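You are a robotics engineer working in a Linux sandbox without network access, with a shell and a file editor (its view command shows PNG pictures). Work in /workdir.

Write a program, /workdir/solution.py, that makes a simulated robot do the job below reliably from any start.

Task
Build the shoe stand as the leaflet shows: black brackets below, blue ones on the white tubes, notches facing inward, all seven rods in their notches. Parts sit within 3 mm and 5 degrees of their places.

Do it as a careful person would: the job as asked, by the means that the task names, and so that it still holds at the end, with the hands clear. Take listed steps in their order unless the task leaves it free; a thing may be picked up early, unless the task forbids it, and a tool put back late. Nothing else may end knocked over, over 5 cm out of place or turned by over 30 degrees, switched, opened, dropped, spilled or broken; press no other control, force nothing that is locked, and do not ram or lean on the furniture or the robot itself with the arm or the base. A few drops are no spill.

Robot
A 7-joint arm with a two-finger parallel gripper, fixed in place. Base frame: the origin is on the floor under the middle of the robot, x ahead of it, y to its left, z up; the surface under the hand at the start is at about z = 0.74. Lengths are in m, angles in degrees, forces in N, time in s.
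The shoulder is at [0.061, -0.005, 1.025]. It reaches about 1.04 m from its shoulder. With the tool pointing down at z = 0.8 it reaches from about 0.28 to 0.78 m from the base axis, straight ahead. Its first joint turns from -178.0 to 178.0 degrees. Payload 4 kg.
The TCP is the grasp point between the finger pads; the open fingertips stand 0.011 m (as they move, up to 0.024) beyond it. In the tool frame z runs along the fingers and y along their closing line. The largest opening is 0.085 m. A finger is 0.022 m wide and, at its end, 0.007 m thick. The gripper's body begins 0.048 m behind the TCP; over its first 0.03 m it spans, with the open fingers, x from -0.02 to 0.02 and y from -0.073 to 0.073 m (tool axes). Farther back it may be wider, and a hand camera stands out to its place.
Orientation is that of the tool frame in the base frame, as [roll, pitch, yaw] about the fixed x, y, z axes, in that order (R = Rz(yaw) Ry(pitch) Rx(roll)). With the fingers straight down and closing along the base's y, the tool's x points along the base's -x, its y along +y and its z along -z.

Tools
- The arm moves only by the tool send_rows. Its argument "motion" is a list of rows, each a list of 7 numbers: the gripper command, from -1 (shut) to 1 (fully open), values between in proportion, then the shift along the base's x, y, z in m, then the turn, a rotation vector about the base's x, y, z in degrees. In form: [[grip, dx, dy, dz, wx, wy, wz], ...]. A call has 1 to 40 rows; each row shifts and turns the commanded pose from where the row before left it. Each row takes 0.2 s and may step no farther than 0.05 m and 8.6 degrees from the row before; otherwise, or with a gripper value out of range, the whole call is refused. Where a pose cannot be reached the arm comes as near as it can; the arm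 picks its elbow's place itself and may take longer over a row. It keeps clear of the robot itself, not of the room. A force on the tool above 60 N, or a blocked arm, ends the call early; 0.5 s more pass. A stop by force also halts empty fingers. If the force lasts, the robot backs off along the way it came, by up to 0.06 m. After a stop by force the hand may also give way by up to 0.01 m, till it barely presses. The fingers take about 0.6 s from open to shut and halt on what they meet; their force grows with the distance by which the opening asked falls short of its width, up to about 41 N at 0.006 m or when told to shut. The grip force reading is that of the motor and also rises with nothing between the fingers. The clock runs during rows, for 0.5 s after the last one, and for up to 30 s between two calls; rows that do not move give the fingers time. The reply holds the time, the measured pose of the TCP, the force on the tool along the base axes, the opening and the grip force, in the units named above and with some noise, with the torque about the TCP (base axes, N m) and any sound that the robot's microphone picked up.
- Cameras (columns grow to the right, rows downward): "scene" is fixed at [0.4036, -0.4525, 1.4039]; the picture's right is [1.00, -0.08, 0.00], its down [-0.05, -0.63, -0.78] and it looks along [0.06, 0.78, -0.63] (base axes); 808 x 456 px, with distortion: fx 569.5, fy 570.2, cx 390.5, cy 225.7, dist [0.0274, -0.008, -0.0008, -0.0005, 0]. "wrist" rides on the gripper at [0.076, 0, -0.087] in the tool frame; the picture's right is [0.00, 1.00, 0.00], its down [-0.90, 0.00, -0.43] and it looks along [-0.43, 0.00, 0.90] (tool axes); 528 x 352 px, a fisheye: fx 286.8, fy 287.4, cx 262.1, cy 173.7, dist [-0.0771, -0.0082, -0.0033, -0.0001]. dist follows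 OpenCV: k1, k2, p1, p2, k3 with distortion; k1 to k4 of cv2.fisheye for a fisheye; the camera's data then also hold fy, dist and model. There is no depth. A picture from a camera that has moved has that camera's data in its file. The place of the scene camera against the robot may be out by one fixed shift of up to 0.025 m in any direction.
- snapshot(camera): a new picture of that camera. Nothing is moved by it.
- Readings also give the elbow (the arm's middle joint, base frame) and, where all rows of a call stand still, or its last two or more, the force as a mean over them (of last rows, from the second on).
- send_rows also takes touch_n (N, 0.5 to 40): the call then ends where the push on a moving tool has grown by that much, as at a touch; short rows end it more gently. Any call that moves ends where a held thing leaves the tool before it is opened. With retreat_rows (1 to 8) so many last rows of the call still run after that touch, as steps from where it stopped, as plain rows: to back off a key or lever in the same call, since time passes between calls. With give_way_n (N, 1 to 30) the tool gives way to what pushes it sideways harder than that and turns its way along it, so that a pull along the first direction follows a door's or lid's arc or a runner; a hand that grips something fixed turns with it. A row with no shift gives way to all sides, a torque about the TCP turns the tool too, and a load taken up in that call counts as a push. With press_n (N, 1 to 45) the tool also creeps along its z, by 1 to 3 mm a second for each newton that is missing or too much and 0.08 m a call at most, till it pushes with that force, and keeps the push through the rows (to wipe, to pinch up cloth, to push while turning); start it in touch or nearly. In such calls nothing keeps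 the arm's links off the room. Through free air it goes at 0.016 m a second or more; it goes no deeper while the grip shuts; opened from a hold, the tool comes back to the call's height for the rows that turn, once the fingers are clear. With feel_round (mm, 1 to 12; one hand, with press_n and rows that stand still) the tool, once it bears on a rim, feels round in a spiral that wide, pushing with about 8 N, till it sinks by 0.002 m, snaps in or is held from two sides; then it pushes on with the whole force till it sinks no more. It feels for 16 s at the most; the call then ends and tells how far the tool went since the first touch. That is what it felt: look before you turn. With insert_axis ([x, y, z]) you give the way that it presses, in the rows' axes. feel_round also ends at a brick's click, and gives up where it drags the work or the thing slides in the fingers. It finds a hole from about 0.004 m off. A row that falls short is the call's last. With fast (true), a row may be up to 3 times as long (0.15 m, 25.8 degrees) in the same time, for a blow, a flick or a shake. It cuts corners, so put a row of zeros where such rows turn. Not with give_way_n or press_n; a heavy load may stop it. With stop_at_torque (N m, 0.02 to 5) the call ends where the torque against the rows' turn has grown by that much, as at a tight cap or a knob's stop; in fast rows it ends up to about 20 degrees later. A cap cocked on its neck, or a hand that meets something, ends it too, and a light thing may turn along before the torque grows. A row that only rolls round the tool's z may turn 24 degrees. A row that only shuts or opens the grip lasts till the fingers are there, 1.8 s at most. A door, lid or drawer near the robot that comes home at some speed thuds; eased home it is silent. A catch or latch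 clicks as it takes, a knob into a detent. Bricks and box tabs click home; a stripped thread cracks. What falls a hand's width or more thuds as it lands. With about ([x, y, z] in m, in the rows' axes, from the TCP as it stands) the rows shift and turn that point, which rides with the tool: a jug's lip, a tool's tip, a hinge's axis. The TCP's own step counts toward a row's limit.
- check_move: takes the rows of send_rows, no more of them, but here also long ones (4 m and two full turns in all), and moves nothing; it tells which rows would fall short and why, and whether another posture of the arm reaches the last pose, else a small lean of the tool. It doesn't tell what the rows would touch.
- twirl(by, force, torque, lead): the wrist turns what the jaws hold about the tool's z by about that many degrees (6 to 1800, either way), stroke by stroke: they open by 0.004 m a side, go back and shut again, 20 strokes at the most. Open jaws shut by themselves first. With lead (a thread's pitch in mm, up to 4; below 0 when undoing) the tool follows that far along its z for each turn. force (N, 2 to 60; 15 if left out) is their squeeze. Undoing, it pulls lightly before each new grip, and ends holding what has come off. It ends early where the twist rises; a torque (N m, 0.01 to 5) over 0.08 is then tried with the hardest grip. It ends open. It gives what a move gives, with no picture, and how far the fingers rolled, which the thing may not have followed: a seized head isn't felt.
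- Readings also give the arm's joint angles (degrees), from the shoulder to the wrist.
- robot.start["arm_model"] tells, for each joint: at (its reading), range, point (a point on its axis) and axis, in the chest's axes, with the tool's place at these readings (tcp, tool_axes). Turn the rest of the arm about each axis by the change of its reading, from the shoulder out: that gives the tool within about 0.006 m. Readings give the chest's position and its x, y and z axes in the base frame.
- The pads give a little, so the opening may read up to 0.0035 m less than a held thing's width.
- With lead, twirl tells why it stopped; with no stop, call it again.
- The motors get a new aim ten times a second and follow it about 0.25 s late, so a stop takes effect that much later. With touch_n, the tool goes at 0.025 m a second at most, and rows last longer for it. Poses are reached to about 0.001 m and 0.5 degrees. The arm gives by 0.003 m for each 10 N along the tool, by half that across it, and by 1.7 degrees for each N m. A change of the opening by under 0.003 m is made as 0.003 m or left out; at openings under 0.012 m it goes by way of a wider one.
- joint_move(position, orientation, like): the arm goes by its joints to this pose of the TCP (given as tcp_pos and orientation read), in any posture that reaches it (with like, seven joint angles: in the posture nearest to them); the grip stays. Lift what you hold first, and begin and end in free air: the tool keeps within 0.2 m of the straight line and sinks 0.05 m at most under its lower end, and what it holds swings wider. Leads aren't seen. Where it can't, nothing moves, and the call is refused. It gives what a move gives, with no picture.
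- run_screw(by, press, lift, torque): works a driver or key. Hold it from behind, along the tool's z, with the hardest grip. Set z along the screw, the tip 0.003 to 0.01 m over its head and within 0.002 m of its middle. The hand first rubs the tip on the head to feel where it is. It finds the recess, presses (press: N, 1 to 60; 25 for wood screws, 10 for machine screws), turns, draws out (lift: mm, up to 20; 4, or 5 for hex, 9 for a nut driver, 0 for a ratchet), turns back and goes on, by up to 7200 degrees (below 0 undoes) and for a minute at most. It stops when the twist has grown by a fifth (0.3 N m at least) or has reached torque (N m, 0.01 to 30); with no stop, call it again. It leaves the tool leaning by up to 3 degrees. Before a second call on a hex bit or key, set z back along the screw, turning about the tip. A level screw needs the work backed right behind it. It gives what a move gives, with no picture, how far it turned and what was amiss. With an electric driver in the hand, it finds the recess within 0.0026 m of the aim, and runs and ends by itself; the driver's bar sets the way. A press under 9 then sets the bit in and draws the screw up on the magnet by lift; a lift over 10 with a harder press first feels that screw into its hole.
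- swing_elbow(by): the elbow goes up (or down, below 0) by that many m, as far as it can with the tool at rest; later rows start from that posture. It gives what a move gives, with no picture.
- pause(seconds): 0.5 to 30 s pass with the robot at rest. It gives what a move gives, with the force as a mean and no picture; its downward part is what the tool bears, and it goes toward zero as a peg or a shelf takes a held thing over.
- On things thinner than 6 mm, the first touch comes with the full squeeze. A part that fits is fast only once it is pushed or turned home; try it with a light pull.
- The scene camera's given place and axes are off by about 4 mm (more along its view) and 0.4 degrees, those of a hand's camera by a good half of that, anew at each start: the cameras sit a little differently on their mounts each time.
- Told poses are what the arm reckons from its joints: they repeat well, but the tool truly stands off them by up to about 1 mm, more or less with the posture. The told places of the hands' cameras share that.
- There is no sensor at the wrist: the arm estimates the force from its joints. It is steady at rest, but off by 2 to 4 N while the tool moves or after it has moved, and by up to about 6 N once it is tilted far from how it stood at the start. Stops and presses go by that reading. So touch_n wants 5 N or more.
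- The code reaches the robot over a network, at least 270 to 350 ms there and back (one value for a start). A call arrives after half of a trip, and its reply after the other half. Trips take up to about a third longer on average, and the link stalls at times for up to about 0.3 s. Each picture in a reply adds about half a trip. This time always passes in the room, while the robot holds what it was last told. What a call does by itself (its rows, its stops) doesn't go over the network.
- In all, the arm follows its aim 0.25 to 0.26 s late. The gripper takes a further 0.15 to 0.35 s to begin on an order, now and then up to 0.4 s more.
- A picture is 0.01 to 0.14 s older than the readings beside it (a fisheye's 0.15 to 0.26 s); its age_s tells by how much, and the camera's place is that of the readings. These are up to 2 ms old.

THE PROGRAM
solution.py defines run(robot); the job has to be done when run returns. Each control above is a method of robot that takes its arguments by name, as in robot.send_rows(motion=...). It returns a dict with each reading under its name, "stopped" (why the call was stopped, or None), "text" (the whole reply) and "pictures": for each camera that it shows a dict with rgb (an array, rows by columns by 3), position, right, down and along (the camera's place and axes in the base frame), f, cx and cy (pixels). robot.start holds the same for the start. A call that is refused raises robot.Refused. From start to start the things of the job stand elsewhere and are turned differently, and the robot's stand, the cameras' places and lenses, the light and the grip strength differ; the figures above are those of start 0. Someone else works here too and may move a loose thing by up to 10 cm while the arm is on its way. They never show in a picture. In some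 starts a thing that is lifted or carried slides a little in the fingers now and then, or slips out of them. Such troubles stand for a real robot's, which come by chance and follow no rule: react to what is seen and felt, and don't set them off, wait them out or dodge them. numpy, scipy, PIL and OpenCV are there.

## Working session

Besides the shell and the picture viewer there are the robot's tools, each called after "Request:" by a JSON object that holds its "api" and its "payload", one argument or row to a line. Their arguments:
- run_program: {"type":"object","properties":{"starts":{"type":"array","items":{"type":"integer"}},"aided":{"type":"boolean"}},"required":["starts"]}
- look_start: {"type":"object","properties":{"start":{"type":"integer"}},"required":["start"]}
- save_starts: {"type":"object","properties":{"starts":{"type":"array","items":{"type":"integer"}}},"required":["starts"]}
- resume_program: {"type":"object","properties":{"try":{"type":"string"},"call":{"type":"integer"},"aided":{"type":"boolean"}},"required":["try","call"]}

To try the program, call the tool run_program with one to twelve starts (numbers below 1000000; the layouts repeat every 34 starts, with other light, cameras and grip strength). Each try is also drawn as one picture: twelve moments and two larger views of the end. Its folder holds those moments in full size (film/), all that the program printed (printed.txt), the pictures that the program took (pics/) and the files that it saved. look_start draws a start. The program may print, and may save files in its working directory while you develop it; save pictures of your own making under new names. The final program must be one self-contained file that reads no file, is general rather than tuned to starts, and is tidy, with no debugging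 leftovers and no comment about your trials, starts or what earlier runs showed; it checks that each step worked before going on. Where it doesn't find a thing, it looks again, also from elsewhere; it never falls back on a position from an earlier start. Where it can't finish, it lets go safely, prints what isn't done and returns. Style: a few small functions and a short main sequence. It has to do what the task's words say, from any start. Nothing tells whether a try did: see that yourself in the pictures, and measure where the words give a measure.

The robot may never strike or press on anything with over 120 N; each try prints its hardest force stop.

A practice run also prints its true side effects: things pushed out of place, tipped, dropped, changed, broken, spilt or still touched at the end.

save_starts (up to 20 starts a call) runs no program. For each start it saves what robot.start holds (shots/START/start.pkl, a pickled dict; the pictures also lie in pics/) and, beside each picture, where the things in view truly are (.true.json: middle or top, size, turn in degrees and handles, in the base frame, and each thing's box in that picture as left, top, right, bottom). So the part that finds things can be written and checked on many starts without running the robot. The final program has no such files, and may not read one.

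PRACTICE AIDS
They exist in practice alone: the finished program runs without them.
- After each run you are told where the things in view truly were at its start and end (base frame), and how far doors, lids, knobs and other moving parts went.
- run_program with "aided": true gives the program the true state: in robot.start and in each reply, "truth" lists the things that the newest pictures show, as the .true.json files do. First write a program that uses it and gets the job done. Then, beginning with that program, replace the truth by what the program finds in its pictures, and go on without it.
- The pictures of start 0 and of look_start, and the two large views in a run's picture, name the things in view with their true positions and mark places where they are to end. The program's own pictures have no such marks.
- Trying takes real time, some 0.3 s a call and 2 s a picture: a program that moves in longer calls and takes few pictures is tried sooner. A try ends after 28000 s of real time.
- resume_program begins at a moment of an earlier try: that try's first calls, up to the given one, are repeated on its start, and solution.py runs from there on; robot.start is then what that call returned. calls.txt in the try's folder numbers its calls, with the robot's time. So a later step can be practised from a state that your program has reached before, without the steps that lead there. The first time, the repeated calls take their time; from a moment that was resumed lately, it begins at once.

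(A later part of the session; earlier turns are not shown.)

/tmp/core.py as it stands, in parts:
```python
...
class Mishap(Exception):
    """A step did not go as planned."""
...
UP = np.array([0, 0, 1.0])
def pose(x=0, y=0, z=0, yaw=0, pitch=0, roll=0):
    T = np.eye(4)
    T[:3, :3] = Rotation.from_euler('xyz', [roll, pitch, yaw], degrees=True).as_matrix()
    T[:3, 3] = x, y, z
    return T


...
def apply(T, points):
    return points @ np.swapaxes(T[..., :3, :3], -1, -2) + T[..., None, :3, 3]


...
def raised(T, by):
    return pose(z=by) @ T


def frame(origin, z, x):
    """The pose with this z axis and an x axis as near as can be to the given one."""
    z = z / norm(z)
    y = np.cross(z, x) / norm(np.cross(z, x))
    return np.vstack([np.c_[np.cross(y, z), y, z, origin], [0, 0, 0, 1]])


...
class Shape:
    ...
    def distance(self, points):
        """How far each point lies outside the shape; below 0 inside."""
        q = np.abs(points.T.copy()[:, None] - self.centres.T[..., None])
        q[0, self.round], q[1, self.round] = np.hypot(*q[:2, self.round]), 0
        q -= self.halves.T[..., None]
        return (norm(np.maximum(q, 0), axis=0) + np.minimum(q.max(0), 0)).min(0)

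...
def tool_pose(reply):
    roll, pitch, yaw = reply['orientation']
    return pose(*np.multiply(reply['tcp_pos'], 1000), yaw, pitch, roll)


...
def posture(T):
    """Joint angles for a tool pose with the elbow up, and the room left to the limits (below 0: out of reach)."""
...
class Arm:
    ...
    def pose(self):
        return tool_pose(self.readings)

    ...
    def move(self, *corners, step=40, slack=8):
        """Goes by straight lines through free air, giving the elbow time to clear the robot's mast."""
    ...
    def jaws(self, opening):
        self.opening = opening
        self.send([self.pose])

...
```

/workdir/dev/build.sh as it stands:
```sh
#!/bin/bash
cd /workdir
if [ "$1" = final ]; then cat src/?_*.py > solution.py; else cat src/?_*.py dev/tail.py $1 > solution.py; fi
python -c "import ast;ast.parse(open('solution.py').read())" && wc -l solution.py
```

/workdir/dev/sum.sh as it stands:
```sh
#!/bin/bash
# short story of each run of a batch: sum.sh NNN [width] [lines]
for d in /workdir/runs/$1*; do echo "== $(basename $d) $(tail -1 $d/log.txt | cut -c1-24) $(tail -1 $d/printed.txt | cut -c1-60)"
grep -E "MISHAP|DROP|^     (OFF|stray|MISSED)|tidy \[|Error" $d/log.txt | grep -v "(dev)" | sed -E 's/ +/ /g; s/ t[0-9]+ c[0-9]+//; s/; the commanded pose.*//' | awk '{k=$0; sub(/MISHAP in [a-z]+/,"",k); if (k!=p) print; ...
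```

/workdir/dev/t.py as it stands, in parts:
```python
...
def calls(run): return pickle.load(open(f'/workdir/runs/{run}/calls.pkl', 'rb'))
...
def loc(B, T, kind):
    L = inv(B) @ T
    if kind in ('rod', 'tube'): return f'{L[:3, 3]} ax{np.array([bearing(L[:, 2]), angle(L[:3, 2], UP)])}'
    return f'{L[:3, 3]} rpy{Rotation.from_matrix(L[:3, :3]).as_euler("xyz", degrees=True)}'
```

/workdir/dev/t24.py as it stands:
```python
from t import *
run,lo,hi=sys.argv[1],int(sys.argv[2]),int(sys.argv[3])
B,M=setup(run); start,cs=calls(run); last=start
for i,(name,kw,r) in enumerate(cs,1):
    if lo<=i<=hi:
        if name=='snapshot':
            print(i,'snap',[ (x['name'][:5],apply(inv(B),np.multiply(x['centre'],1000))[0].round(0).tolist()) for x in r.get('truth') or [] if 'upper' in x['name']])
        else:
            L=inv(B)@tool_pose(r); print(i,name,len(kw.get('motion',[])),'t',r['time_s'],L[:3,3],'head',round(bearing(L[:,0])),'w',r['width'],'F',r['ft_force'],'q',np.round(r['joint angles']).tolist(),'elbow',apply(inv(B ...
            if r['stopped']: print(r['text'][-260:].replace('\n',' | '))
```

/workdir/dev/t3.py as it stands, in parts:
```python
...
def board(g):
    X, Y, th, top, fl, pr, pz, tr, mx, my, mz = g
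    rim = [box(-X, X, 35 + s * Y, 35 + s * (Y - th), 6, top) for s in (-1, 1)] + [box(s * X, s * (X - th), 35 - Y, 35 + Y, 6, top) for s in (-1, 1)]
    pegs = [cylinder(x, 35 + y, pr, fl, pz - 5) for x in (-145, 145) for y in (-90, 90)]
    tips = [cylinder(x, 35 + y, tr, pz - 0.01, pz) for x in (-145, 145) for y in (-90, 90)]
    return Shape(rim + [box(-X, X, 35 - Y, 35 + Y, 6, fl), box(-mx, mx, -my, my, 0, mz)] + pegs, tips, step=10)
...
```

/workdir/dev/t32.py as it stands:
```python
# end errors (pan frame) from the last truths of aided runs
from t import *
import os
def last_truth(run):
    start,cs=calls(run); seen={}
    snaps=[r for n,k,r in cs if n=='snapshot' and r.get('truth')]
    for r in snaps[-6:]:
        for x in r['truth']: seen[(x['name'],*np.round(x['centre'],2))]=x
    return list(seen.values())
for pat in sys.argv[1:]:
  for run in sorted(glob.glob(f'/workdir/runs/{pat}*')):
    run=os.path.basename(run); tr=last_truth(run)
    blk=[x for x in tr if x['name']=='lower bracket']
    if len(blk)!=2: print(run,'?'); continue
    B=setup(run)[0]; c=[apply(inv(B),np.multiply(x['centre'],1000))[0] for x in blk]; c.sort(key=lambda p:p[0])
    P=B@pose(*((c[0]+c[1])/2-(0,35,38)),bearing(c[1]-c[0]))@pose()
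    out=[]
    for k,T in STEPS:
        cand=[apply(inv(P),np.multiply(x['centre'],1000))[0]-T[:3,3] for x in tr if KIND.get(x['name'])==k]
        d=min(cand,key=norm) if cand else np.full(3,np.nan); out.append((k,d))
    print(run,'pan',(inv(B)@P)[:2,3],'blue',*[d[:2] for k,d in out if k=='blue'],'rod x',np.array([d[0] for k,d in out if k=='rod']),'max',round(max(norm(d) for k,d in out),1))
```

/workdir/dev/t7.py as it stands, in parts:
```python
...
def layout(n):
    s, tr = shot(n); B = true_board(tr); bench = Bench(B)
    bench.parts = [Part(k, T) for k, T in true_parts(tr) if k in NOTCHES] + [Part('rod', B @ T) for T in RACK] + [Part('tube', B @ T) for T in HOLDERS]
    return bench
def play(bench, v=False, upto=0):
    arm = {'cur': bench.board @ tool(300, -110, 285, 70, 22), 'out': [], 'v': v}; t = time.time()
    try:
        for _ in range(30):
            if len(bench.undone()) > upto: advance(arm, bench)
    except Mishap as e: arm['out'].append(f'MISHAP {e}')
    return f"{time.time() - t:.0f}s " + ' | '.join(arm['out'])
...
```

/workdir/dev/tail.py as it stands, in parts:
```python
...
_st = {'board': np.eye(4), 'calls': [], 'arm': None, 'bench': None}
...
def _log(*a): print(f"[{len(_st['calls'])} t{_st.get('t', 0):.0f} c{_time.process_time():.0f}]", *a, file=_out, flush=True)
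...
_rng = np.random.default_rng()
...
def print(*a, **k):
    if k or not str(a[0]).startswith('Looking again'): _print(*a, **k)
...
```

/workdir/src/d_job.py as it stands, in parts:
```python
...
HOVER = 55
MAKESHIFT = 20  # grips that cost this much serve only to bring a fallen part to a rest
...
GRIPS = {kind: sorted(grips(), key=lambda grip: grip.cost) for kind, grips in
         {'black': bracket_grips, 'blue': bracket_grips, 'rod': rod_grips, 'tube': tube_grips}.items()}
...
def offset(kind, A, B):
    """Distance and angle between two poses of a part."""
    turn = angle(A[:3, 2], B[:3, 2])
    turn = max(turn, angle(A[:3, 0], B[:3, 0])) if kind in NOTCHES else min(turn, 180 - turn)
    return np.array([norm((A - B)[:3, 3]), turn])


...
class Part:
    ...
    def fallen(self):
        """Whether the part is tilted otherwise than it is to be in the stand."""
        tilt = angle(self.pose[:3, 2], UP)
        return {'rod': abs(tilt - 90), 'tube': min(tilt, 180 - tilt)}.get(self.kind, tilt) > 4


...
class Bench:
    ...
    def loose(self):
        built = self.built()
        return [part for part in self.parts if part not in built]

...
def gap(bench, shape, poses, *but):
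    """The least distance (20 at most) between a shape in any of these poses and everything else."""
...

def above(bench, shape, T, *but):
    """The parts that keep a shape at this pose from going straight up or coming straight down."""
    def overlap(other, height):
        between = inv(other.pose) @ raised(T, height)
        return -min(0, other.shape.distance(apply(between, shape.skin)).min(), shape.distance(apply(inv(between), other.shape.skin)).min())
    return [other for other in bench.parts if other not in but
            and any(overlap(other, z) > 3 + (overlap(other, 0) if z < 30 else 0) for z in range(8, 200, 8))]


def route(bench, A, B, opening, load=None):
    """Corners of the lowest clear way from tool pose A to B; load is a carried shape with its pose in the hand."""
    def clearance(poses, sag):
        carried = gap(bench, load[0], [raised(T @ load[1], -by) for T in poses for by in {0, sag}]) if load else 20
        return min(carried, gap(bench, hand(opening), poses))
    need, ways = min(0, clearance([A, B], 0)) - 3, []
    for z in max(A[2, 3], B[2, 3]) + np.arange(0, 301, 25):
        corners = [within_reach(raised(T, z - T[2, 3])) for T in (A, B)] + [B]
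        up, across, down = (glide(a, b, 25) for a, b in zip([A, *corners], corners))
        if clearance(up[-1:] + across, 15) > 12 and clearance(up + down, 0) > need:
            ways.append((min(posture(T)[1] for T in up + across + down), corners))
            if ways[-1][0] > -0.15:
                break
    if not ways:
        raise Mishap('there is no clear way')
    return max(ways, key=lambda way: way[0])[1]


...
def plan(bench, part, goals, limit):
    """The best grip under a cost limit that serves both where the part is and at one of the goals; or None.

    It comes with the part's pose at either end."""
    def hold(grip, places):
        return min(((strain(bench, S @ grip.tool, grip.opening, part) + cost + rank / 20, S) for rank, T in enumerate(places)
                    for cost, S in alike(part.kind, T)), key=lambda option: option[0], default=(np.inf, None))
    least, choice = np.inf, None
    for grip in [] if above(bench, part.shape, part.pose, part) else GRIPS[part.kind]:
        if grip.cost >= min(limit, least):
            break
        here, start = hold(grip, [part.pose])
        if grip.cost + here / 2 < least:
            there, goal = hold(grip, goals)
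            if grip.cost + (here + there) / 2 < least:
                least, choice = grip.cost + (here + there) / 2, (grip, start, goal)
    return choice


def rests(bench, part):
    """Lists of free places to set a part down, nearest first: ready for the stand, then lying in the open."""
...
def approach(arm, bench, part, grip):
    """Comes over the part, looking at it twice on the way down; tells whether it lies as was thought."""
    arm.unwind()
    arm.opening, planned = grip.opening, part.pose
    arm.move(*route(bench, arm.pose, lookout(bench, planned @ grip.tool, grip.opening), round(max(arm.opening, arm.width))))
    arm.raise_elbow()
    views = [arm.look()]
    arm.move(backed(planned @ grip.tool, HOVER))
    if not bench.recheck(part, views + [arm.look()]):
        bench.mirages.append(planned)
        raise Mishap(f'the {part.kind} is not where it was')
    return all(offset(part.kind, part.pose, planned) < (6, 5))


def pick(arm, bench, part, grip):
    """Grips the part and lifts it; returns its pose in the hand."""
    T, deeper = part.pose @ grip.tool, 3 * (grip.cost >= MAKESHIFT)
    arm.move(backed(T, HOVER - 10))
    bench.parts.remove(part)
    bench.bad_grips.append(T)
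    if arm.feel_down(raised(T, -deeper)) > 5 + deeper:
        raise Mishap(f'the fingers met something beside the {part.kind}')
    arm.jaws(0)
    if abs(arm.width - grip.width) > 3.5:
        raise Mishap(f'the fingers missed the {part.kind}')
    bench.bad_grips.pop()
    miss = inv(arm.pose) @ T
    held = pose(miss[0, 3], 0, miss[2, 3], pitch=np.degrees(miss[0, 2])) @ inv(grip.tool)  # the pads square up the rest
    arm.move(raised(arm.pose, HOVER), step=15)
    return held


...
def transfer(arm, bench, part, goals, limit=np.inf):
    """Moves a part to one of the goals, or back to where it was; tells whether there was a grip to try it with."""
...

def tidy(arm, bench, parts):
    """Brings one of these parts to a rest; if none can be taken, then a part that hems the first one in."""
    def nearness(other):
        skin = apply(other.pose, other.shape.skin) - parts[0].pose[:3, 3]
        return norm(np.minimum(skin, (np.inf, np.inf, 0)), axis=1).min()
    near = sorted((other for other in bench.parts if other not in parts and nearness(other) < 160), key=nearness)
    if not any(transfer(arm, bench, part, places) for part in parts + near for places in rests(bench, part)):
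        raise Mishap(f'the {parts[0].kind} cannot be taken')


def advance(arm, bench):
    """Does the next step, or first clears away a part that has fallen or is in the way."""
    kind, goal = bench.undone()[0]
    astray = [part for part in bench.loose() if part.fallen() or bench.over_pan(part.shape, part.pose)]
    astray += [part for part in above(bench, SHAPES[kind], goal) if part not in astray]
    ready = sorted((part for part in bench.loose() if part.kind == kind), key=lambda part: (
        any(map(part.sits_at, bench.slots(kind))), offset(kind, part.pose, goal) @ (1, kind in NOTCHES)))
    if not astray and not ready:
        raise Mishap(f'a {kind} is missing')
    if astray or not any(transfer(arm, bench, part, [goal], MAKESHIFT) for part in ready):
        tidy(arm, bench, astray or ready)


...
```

```bash
cd /workdir && python - <<'EOF'
p='src/d_job.py'; s=open(p).read()
old=s[s.index("def above(bench"):s.index("def route(")]
new='''def overlap(shape, T, part):
    """How deep a shape at this pose and a part reach into each other."""
    between = inv(part.pose) @ T
    return -min(0, part.shape.distance(apply(between, shape.skin)).min(), shape.distance(apply(inv(between), part.shape.skin)).min())


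def above(bench, shape, T, *but):
    """The parts that keep a shape at this pose from going straight up or coming straight down."""
    return [other for other in bench.parts if other not in but
            and any(overlap(shape, raised(T, z), other) > 3 + (z < 30 and overlap(shape, T, other)) for z in range(8, 200, 8))]


def way_out(bench, part):
    """The shift along its length after which a part can go straight up; None if there is none."""
    along = part.pose[:3, :3] @ part.shape.axis
    for by in (0, 18, -18, 32, -32) if part.fallen() else (0,):
        T = pose(*(by * along)) @ part.pose
        if by * along[2] > -1 and not above(bench, part.shape, T, part) and all(
                overlap(part.shape, T, other) < 3 + overlap(part.shape, part.pose, other) for other in bench.parts):
            return pose(*(by * along))


'''
s=s.replace(old,new)
s=s.replace("for grip in [] if above(bench, part.shape, part.pose, part) else GRIPS[part.kind]:","for grip in [] if way_out(bench, part) is None else GRIPS[part.kind]:")
s=s.replace('''    T, deeper = part.pose @ grip.tool, 3 * (grip.cost >= MAKESHIFT)
''','''    T, deeper, shift = part.pose @ grip.tool, 3 * (grip.cost >= MAKESHIFT), way_out(bench, part)
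''')
s=s.replace("    arm.move(raised(arm.pose, HOVER), step=15)\n    return held","    arm.move(shift @ arm.pose, raised(shift @ arm.pose, HOVER), step=15)\n    return held")
s=s.replace("    return all(offset(part.kind, part.pose, planned) < (6, 5))","    return all(offset(part.kind, part.pose, planned) < (6, 5)) and way_out(bench, part) is not None")
old=s[s.index("def tidy("):s.index("def advance(")]
new='''def tidy(arm, bench, parts):
    """Brings one of these parts to a rest; if none can be taken, then one that lies on them or hems the first one in."""
    def nearness(other):
        skin = apply(other.pose, other.shape.skin) - parts[0].pose[:3, 3]
        return norm(np.minimum(skin, (np.inf, np.inf, 0)), axis=1).min()
    queue = list(parts)
    for part in parts:
        queue += above(bench, part.shape, part.pose, *queue)
    queue += sorted((other for other in bench.parts if other not in queue and nearness(other) < 160), key=nearness)
    for part in queue:
        if any(transfer(arm, bench, part, places) for places in rests(bench, part)):
            return
        queue += above(bench, part.shape, part.pose, *queue)
    raise Mishap(f'the {parts[0].kind} cannot be taken')


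'''
s=s.replace(old,new)
open(p,'w').write(s)
EOF
cd dev; cat > t39.py <<'EOF'
from t7 import *
import warnings; warnings.simplefilter("ignore")
from multiprocessing import Pool
def one(seed):
    rng=np.random.default_rng(seed); U=rng.uniform
    n=rng.choice([3,24,16]); bench=layout(n); up=rng.choice([4,3,1]); play(bench,upto=up)
    part=[p for p in bench.loose() if p.kind=='rod'][0]; mode=seed%4
    for _ in range(3000):
        side=rng.choice([-1,1])
        a=np.array([side*U(138,165),U(-40,110),(59,61,16,58)[mode]]); b=np.array([0,U(-60,130),(16,16,16,58)[mode]])
        b[0]=a[0]-side*np.sqrt(298**2-norm((a-b)[1:])**2)
        T=bench.board@frame((a+b)/2,a-b,UP+1e-3)
        if gap(bench,part.shape,[T],part)>-1: break
    if seed==0: bench=layout(3); play(bench,upto=3); up=3; part=[p for p in bench.loose() if p.kind=='rod'][0]; T=bench.board@pose(2.8,72.8,38.8,-166.1,82.2)
    part.pose=T; out=play(bench,upto=up-1)
    return f"{seed} L{n} {loc(bench.board,T,'rod')} :: "+out.split(' ')[0]+' '+' '.join(x[:3]+('*' if ' to ' in x else '') if x[:3].islower() else x for x in out.split(' ',1)[1].split(' | '))
with Pool(6) as p: print(*p.map(one,range(20)),sep='\n')
EOF
time python t39.py | sed -E 's/ +/ /g'
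```

```text
0 L16 [ 2.8 72.8 38.8] ax[-166.1 82.2] :: 75s rod* blu* blu* rod* rod* rod blu blu rod rod
1 L24 [ 5.9 51. 38.5] ax[13. 81.3] :: 77s rod* blu* blu* rod* rod* rod blu blu rod rod
2 L16 [-16.5 13.9 16. ] ax[-164.4 90. ] :: 86s blu* blu* tub* blu* rod* rod* rod* tub* bla* rod* bla rod rod rod tub tub blu blu rod
3 L16 [ 6.2 29.9 58. ] ax[22.8 90. ] :: 10s blu* rod* blu rod
4 L16 [ 0.1 26.9 37.5] ax[-17.7 81.7] :: 164s rod* rod* rod* blu* blu* rod* rod* rod blu blu rod rod rod rod
5 L16 [ -3. 100. 38.5] ax[-2.2 81.3] :: 167s rod* rod* rod* blu* blu* rod* rod* rod blu blu rod rod rod rod
6 L24 [ 9.8 71.9 16. ] ax[-22. 90.] :: 105s rod* blu* tub* blu* rod* rod* rod* tub* tub* bla* rod* bla rod rod rod tub tub tub blu blu rod rod
7 L16 [ 1.2 64.5 58. ] ax[169.3 90. ] :: 42s rod* blu* blu* rod* blu blu rod rod
8 L16 [11.8 26.2 37.5] ax[-17.5 81.7] :: 28s blu* blu* rod* rod* rod blu blu rod
9 L24 [-8.1 -7.4 38.5] ax[164.2 81.3] :: 85s rod* rod* rod* blu* tub* blu* rod* rod* rod tub blu blu rod rod rod rod
10 L16 [-13.9 9.9 16. ] ax[-169.4 90. ] :: 164s rod* rod* rod* blu* blu* tub* blu* rod* rod* rod* tub* bla* rod* bla rod rod rod tub tub blu blu rod rod rod rod
11 L3 [-8.4 56.6 58. ] ax[-150.8 90. ] :: 10s blu* rod* blu rod
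12 L24 [ 7.8 42.1 37.5] ax[18.3 81.7] :: 26s blu* blu* rod* rod* rod blu blu rod
13 L16 [ 2.2 59.9 38.5] ax[-173.2 81.3] :: 133s rod* rod* rod* blu* rod* blu rod rod rod rod
14 L3 [ 8.6 75.4 16. ] ax[ 5.2 90. ] :: 165s rod* rod* rod* blu* blu* rod* rod* rod* tub* tub* tub* bla* tub* bla* rod* bla bla rod rod rod tub tub tub tub blu blu rod rod rod rod
15 L16 [-5.5 35.8 58. ] ax[160.3 90. ] :: 55s rod* rod* rod* blu* rod* blu rod rod rod rod
16 L24 [ 2.3 25.6 37.5] ax[-165.2 81.7] :: 75s rod* blu* blu* rod* rod* rod blu blu rod rod
17 L16 [ 6.1 26.4 38.5] ax[-168.9 81.3] :: 127s rod* rod* rod* blu* blu* rod* rod* rod blu blu rod rod rod rod
18 L16 [-17.4 48.3 16. ] ax[-149.4 90. ] :: 84s rod* blu* tub* blu* rod* rod* rod* tub* bla* rod* bla rod rod rod tub tub blu blu rod rod
19 L24 [ 5.4 59.7 58. ] ax[170.4 90. ] :: 36s rod* blu* blu* rod* blu blu rod rod
real	5m34.125s
user	10m51.600s
sys	0m0.518s
```

```bash
cd /workdir && cat > dev/exp5.py <<'EOF'
# dev only: one upper rod is let fall into the stand
_place5 = place
def place(arm, bench, part, held, goal):
    if part.kind == 'rod' and goal[2, 3] > 900 and not _st.get('done') and _rng.random() < 0.6:
        _st['done'] = True
        T = pose(*_rng.normal(0, 8, 2)) @ goal @ pose(z=_rng.choice([-1, 1]) * _rng.uniform(16, 30))
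        arm.move(*route(bench, arm.pose, raised(T @ inv(held), HOVER), round(arm.width), (part.shape, held)))
        arm.jaws(20); arm.jaws(0); _log('DROP into the stand')
        raise Mishap('dev')
    return _place5(arm, bench, part, held, goal)
EOF
dev/build.sh dev/exp5.py
```

```text
1252 solution.py
```

Request:
{"api": "run_program", "payload": {
  "starts": [71,38,39,92,41],
  "aided": true
}}

```text
start 71: the program ran to its end; ended at 673 s after 380 calls; force stops 0; side effects: none; picture: runs/022_start71/film.png
truly, at the start (base frame, m): lower bracket middle [0.564, 0.136, 0.774], turned -45.0 degrees; lower bracket middle [0.604, 0.096, 0.774], turned 135.0 degrees; shelf rod middle [0.279, 0.484, 0.762], turned 45.0 degrees; shelf rod middle [0.257, 0.507, 0.762], turned 45.0 degrees; shelf rod middle [0.234, 0.53, 0.762], turned 45.0 degrees; upright tube middle [0.684, 0.256, 0.821], turned -45.0 degrees; upright tube middle [0.724, 0.216, 0.821], turned -45.0 degrees; upright tube middle [0.764, 0.177, 0.821], turned -45.0 degrees; upright tube middle [0.803, 0.137, 0.821], turned -45.0 degrees; upper bracket middle [0.643, 0.057, 0.774], turned -45.0 degrees; upper bracket middle [0.791, 0.075, 0.774], turned -43.0 degrees; shelf rod middle [0.211, 0.552, 0.762], turned 45.0 degrees; shelf rod middle [0.189, 0.575, 0.762], turned 45.0 degrees; shelf rod middle [0.166, 0.598, 0.762], turned 45.0 degrees; shelf rod middle [0.144, 0.62, 0.762], turned 45.0 degrees
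truly, at the end (base frame, m): lower bracket middle [0.358, 0.456, 0.778], turned -45.0 degrees; lower bracket middle [0.563, 0.251, 0.778], turned 135.0 degrees; shelf rod middle [0.498, 0.389, 0.786], turned -45.0 degrees; shelf rod middle [0.461, 0.353, 0.786], turned -45.0 degrees; shelf rod middle [0.424, 0.316, 0.786], turned -45.0 degrees; upright tube middle [0.421, 0.52, 0.855], turned -15.0 degrees; upright tube middle [0.294, 0.392, 0.855], turned -15.0 degrees; upright tube middle [0.5, 0.187, 0.855], turned -16.0 degrees; upright tube middle [0.627, 0.315, 0.855], turned -15.0 degrees; upper bracket middle [0.358, 0.456, 0.932], turned -45.0 degrees; upper bracket middle [0.564, 0.251, 0.932], turned 135.0 degrees; shelf rod middle [0.504, 0.395, 0.94], turned -45.0 degrees; shelf rod middle [0.475, 0.367, 0.94], turned -45.0 degrees; shelf rod middle [0.446, 0.339, 0.94], turned -45.0 degrees; shelf rod middle [0.419, 0.311, 0.94], turned -45.0 degrees
The shoe stand is built.

start 38: the program ran to its end; ended at 1234 s after 604 calls; force stops 0; side effects: none; picture: runs/022_start38/film.png
truly, at the start (base frame, m): lower bracket middle [0.387, 0.242, 0.774], turned -45.0 degrees; lower bracket middle [0.427, 0.202, 0.774], turned 135.0 degrees; shelf rod middle [0.103, 0.59, 0.762], turned 45.0 degrees; shelf rod middle [0.08, 0.613, 0.762], turned 45.0 degrees; shelf rod middle [0.057, 0.636, 0.762], turned 45.0 degrees; upright tube middle [0.508, 0.362, 0.821], turned -45.0 degrees; upright tube middle [0.547, 0.322, 0.821], turned -45.0 degrees; upright tube middle [0.587, 0.283, 0.821], turned -45.0 degrees; upright tube middle [0.626, 0.243, 0.821], turned -45.0 degrees; upper bracket middle [0.467, 0.163, 0.774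], turned -45.0 degrees; upper bracket middle [0.521, 0.103, 0.774], turned -31.0 degrees; shelf rod middle [0.035, 0.658, 0.762], turned 45.0 degrees; shelf rod middle [0.012, 0.681, 0.762], turned 45.0 degrees; shelf rod middle [-0.011, 0.704, 0.762], turned 45.0 degrees; shelf rod middle [-0.033, 0.726, 0.762], turned 45.0 degrees; base pan middle [0.283, 0.46, 0.76], turned -45.0 degrees
truly, at the end (base frame, m): lower bracket middle [0.18, 0.566, 0.778], turned -45.0 degrees; lower bracket middle [0.387, 0.361, 0.778], turned 135.0 degrees; shelf rod middle [0.32, 0.501, 0.786], turned 135.0 degrees; shelf rod middle [0.283, 0.464, 0.786], turned 135.0 degrees; shelf rod middle [0.247, 0.428, 0.786], turned 135.0 degrees; upright tube middle [0.244, 0.63, 0.855], turned -14.0 degrees; upright tube middle [0.117, 0.502, 0.855], turned 15.0 degrees; upright tube middle [0.323, 0.297, 0.855], turned -129.0 degrees; upright tube middle [0.451, 0.424, 0.855], turned -15.0 degrees; upper bracket middle [0.18, 0.566, 0.932], turned -45.0 degrees; upper bracket middle [0.387, 0.361, 0.932], turned 135.0 degrees; shelf rod middle [0.325, 0.507, 0.94], turned 135.0 degrees; shelf rod middle [0.298, 0.477, 0.94], turned 135.0 degrees; shelf rod middle [0.271, 0.449, 0.94], turned 135.0 degrees; shelf rod middle [0.242, 0.422, 0.94], turned 135.0 degrees
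The shoe stand is built.

start 39: the program ran to its end; ended at 590 s after 330 calls; force stops 0; side effects: none; picture: runs/022_start39/film.png
truly, at the start (base frame, m): lower bracket middle [0.423, 0.277, 0.774], turned -45.0 degrees; lower bracket middle [0.462, 0.238, 0.774], turned 135.0 degrees; shelf rod middle [0.138, 0.626, 0.762], turned 45.0 degrees; shelf rod middle [0.115, 0.648, 0.762], turned 45.0 degrees; shelf rod middle [0.093, 0.671, 0.762], turned 45.0 degrees; upright tube middle [0.543, 0.397, 0.821], turned -45.0 degrees; upright tube middle [0.583, 0.358, 0.821], turned -45.0 degrees; upright tube middle [0.622, 0.318, 0.821], turned -45.0 degrees; upright tube middle [0.662, 0.279, 0.821], turned -45.0 degrees; upper bracket middle [0.502, 0.198, 0.774], turned -45.0 degrees; upper bracket middle [0.549, 0.124, 0.774], turned 120.0 degrees; shelf rod middle [0.07, 0.694, 0.762], turned 45.0 degrees; shelf rod middle [0.047, 0.716, 0.762], turned 45.0 degrees; shelf rod middle [0.025, 0.739, 0.762], turned 45.0 degrees; shelf rod middle [0.002, 0.762, 0.762], turned 45.0 degrees; base pan middle [0.318, 0.495, 0.76], turned -45.0 degrees
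truly, at the end (base frame, m): lower bracket middle [0.216, 0.598, 0.778], turned -45.0 degrees; lower bracket middle [0.421, 0.392, 0.778], turned 135.0 degrees; shelf rod middle [0.355, 0.533, 0.786], turned 135.0 degrees; shelf rod middle [0.318, 0.497, 0.786], turned 135.0 degrees; shelf rod middle [0.281, 0.459, 0.786], turned 135.0 degrees; upright tube middle [0.28, 0.662, 0.855], turned -15.0 degrees; upright tube middle [0.152, 0.534, 0.855], turned 13.0 degrees; upright tube middle [0.358, 0.329, 0.855], turned -15.0 degrees; upright tube middle [0.485, 0.456, 0.855], turned -14.0 degrees; upper bracket middle [0.216, 0.598, 0.932], turned -45.0 degrees; upper bracket middle [0.422, 0.392, 0.932], turned 135.0 degrees; shelf rod middle [0.362, 0.538, 0.94], turned 135.0 degrees; shelf rod middle [0.333, 0.509, 0.94], turned 135.0 degrees; shelf rod middle [0.305, 0.482, 0.94], turned 135.0 degrees; shelf rod middle [0.277, 0.453, 0.94], turned 135.0 degrees
The shoe stand is built.

start 92: the program ran to its end; ended at 1235 s after 659 calls; force stops 0; side effects: none; picture: runs/022_start92/film.png
truly, at the start (base frame, m): lower bracket middle [0.395, -0.303, 0.774], turned -90.0 degrees; lower bracket middle [0.395, -0.359, 0.774], turned 90.0 degrees; shelf rod middle [0.44, 0.145, 0.762], turned 0.0 degrees; shelf rod middle [0.44, 0.177, 0.762], turned 0.0 degrees; shelf rod middle [0.44, 0.209, 0.762], turned 0.0 degrees; upright tube middle [0.565, -0.303, 0.821], turned -90.0 degrees; upright tube middle [0.565, -0.359, 0.821], turned -90.0 degrees; upright tube middle [0.565, -0.415, 0.821], turned -90.0 degrees; upright tube middle [0.565, -0.471, 0.821], turned -90.0 degrees; upper bracket middle [0.395, -0.415,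 0.774], turned -90.0 degrees; upper bracket middle [0.395, -0.471, 0.774], turned 90.0 degrees; shelf rod middle [0.44, 0.241, 0.762], turned 0.0 degrees; shelf rod middle [0.44, 0.273, 0.762], turned 0.0 degrees; shelf rod middle [0.44, 0.305, 0.762], turned 0.0 degrees; shelf rod middle [0.44, 0.337, 0.762], turned 0.0 degrees
truly, at the end (base frame, m): lower bracket middle [0.475, 0.07, 0.778], turned -90.0 degrees; lower bracket middle [0.475, -0.219, 0.778], turned 90.0 degrees; shelf rod middle [0.528, -0.074, 0.786], turned -90.0 degrees; shelf rod middle [0.476, -0.075, 0.786], turned -90.0 degrees; shelf rod middle [0.423, -0.074, 0.786], turned -90.0 degrees; upright tube middle [0.565, 0.071, 0.855], turned -60.0 degrees; upright tube middle [0.385, 0.07, 0.855], turned -60.0 degrees; upright tube middle [0.385, -0.219, 0.855], turned -89.0 degrees; upright tube middle [0.565, -0.219, 0.855], turned -91.0 degrees; upper bracket middle [0.475, 0.07, 0.932], turned -90.0 degrees; upper bracket middle [0.475, -0.219, 0.932], turned 90.0 degrees; shelf rod middle [0.456, -0.074, 0.94], turned -90.0 degrees; shelf rod middle [0.416, -0.074, 0.94], turned -90.0 degrees; shelf rod middle [0.496, -0.074, 0.94], turned -90.0 degrees; shelf rod middle [0.536, -0.075, 0.94], turned -90.0 degrees
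The shoe stand is built.

start 41: the program ran to its end; ended at 765 s after 424 calls; force stops 0; side effects: none; picture: runs/022_start41/film.png
truly, at the start (base frame, m): lower bracket middle [0.529, 0.1, 0.774], turned -45.0 degrees; lower bracket middle [0.569, 0.061, 0.774], turned 135.0 degrees; shelf rod middle [0.244, 0.449, 0.762], turned 45.0 degrees; shelf rod middle [0.221, 0.472, 0.762], turned 45.0 degrees; shelf rod middle [0.199, 0.494, 0.762], turned 45.0 degrees; upright tube middle [0.649, 0.221, 0.821], turned -45.0 degrees; upright tube middle [0.689, 0.181, 0.821], turned -45.0 degrees; upright tube middle [0.728, 0.141, 0.821], turned -45.0 degrees; upright tube middle [0.768, 0.102, 0.821], turned -45.0 degrees; upper bracket middle [0.608, 0.021, 0.774], turned -45.0 degrees; upper bracket middle [0.673, -0.025, 0.774], turned -42.0 degrees; shelf rod middle [0.176, 0.517, 0.762], turned 45.0 degrees; shelf rod middle [0.153, 0.54, 0.762], turned 45.0 degrees; shelf rod middle [0.131, 0.562, 0.762], turned 45.0 degrees; shelf rod middle [0.108, 0.585, 0.762], turned 45.0 degrees; shoe stand kit board middle [0.4, 0.293, 0.755], turned -45.0 degrees
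truly, at the end (base frame, m): lower bracket middle [0.322, 0.421, 0.778], turned -45.0 degrees; lower bracket middle [0.527, 0.216, 0.778], turned 135.0 degrees; shelf rod middle [0.462, 0.355, 0.786], turned -45.0 degrees; shelf rod middle [0.425, 0.318, 0.786], turned -45.0 degrees; shelf rod middle [0.388, 0.281, 0.786], turned -45.0 degrees; upright tube middle [0.386, 0.485, 0.855], turned -14.0 degrees; upright tube middle [0.259, 0.358, 0.855], turned -15.0 degrees; upright tube middle [0.463, 0.152, 0.855], turned -15.0 degrees; upright tube middle [0.591, 0.279, 0.855], turned -14.0 degrees; upper bracket middle [0.322, 0.421, 0.932], turned -45.0 degrees; upper bracket middle [0.527, 0.215, 0.932], turned 135.0 degrees; shelf rod middle [0.467, 0.361, 0.94], turned -45.0 degrees; shelf rod middle [0.439, 0.333, 0.94], turned -45.0 degrees; shelf rod middle [0.41, 0.305, 0.94], turned -45.0 degrees; shelf rod middle [0.383, 0.275, 0.94], turned -45.0 degrees
The shoe stand is built.
```

```bash
cd /workdir; cp solution.py dev/good_022.py; dev/sum.sh 022 120 30 | grep -v "tidy \[" | head -40; cd dev; python t32.py 022 | sed -E 's/ +/ /g'
```

```text
== 022_start38 [604 t1233 c138] END The shoe stand is built.
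[174] MISHAP in place stopped in row 4: the held thing left the tool
 stray tube [239.9 18.9 14.3] ax[50.3 89.8] true [239.6 18.8 13. ] yaw -40 tilt 90
[220] MISHAP in place stopped in row 5: the held thing left the tool
 stray tube [167.6 -15.3 53.2] ax[-113.2 57.2] true [167.5 -15.1 51. ] yaw -175 tilt 57
[240] MISHAP in tidy the arm fell short
 stray tube [167.7 -15.3 53.3] ax[-113.3 57.2] true [167.5 -15.1 51. ] yaw -175 tilt 57
[261] MISHAP in tidy the arm fell short
 stray tube [167.7 -15.2 53.2] ax[-113.3 57.1] true [167.5 -15.1 51. ] yaw -175 tilt 57
[282] MISHAP in tidy the arm fell short
 stray tube [167.5 -15.3 53.3] ax[-113.2 57.1] true [167.5 -15.1 51. ] yaw -175 tilt 57
[303] MISHAP in tidy the arm fell short
 stray tube [167.6 -15.3 53.2] ax[-113.3 57. ] true [167.5 -15.1 51. ] yaw -175 tilt 57
[324] MISHAP in tidy the arm fell short
 stray tube [167.5 -15.2 53.2] ax[-113.3 57. ] true [167.5 -15.1 51. ] yaw -175 tilt 57
[345] MISHAP in tidy the arm fell short
 stray tube [167.5 -15.3 53.1] ax[-113.4 57.1] true [167.5 -15.1 51. ] yaw -175 tilt 57
[481] DROP into the stand
 stray rod [ 13.4 87.8 215.5] ax[ 1. 91.9] true [ 9.8 87.4 215. ] yaw -180 tilt 0
== 022_start39 [330 t590 c48] END The shoe stand is built.
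== 022_start41 [424 t765 c65] END The shoe stand is built.
[258] DROP into the stand
 stray rod [-14.5 106.7 40. ] ax[-172.8 81. ] true [-14.6 107.2 40. ] yaw 7 tilt 28
== 022_start71 [380 t673 c58] END The shoe stand is built.
[257] DROP into the stand
 stray rod [ 13. 96.4 208.2] ax[ 0.6 87.4] true [ 12.8 96.9 208.1] yaw -0 tilt 3
== 022_start92 [659 t1234 c139] END The shoe stand is built.
[260] DROP into the stand
 stray blue [150.4 34.1 192.3] rpy[ 0.1 -2. 179.7] true [149.7 34.5 192.1] yaw -180 tilt 2
 MISSED rod true [ 20.7 97.4 107.1] yaw -2 tilt 39
 OFF rod [ 6.2 107.1 45. ] ax[ 0.7 83.3] true [ 4.7 107.4 40.1] yaw 0 tilt 90
022_start38 pan [-2.2 2.8] blue [-0.5 -0. ] [ 0.8 -0. ] rod x [-0.3 -0.5 -0.8 -1. 1. 1.5 -0.1] max 2.0
022_start39 pan [ 0.5 -0.7] blue [-0.4 -0. ] [0.9 0.7] rod x [-1.3 -1.9 -1. 0.1 0.2 -0.4 0.4] max 2.1
022_start41 pan [-0.4 0.8] blue [0. 0.] [ 0.7 -0.7] rod x [ 0.7 0.7 0.7 -0. -0. -0.7 1.4] max 1.4
022_start71 pan [0.8 1.1] blue [ 0. -0.] [0.7 0.7] rod x [ 1.4 0.7 0.7 1.4 0.7 -0. 0.7] max 1.5
022_start92 pan [-0.8 -0.6] blue [0.5 0. ] [-0.5 0. ] rod x [-0.5 0.5 -0.5 0.5 -0.5 -0.5 -0.5] max 1.1
```

```bash
cd /workdir && grep -E "^\[(23[4-9]|240|35[5-9]|36[0-9]) " runs/022_start38/log.txt | grep -v " fit " | sed -E 's/ +/ /g; s/ t[0-9]+ c[0-9]+//' | cut -c1-250 | head -14; cd dev; python t24.py 022_start38 235 240 | cut -c1-140; python - <<'EOF'
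from t import *
start,cs=calls('022_start38')
for i in (238,239,240):
    n,k,r=cs[i-1]
    if 'tcp_pos' in r: q,room=posture(tool_pose(r)); print(i,np.round(q),round(room,2))
EOF
```

```text
[235] survey -> 15 parts, undone 8 pan [0.5 0.7 0. ] rpy[-0. 0. -0.2]
[235] tidy ['tube']
[240] rows 3 [] [169.9 -64.8 133. ] F [-0.3, -2.4, 1.1] w 0.0304 out of reach, approached as far as the arm can: row 3 (row 3: joint 4, 6 at its end (1 is at the shoulder); short by 0.012 m and 0.0 degrees)
[240] MISHAP in tidy the arm fell short
[361] survey -> 15 parts, undone 8 pan [0.5 0.7 0. ] rpy[-0. 0. -0.2]
[361] tidy ['tube']
[367] pick tube [167.4 -15.9 52.5] ax[-113.2 57.1] cost 1.9 tool [152.5 -50.7 76.9] rpy[-118.2 -52.1 -13.6]
[369] rows 12 ['touch_n'] [153.8 -51.3 77. ] F [-1.1, -3.4, -1.4] w 0.03 
235 snap [('upper', [340.0, -45.0, 34.0]), ('upper', [421.0, -49.0, 34.0])]
236 send_rows 40 t 451.8 [191.8 -34.  285.4] head -33 w 0.0304 F [-0.7, -2.8, -1.4] q [55.0, 16.0, -32.0, 140.0, 94.0, 69.0, 127.0] elbow [ 
237 send_rows 7 t 454.1 [160.4 -20.8 284.9] head -13 w 0.0304 F [-0.5, -3.3, -1.2] q [65.0, 26.0, -30.0, 138.0, 94.0, 84.0, 166.0] elbow [ 1
238 send_rows 2 t 455.5 [162.6 -20.9 211. ] head -14 w 0.0304 F [-1.0, -3.7, -2.1] q [69.0, 42.0, -26.0, 141.0, 99.0, 90.0, 148.0] elbow [  
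239 snap [('upper', [340.0, -45.0, 34.0]), ('upper', [421.0, -49.0, 34.0])]
240 send_rows 3 t 458.4 [169.8 -64.9 133. ] head -14 w 0.0304 F [-0.3, -2.4, 1.1] q [63.0, 71.0, -43.0, 145.0, 94.0, 118.0, 126.0] elbow [ 4
238 [ 89.  39.   0. 142. 100.  73. 145.] 0.14
240 [ 95.  58.   0. 146.  99.  76. 121.] -0.35
```

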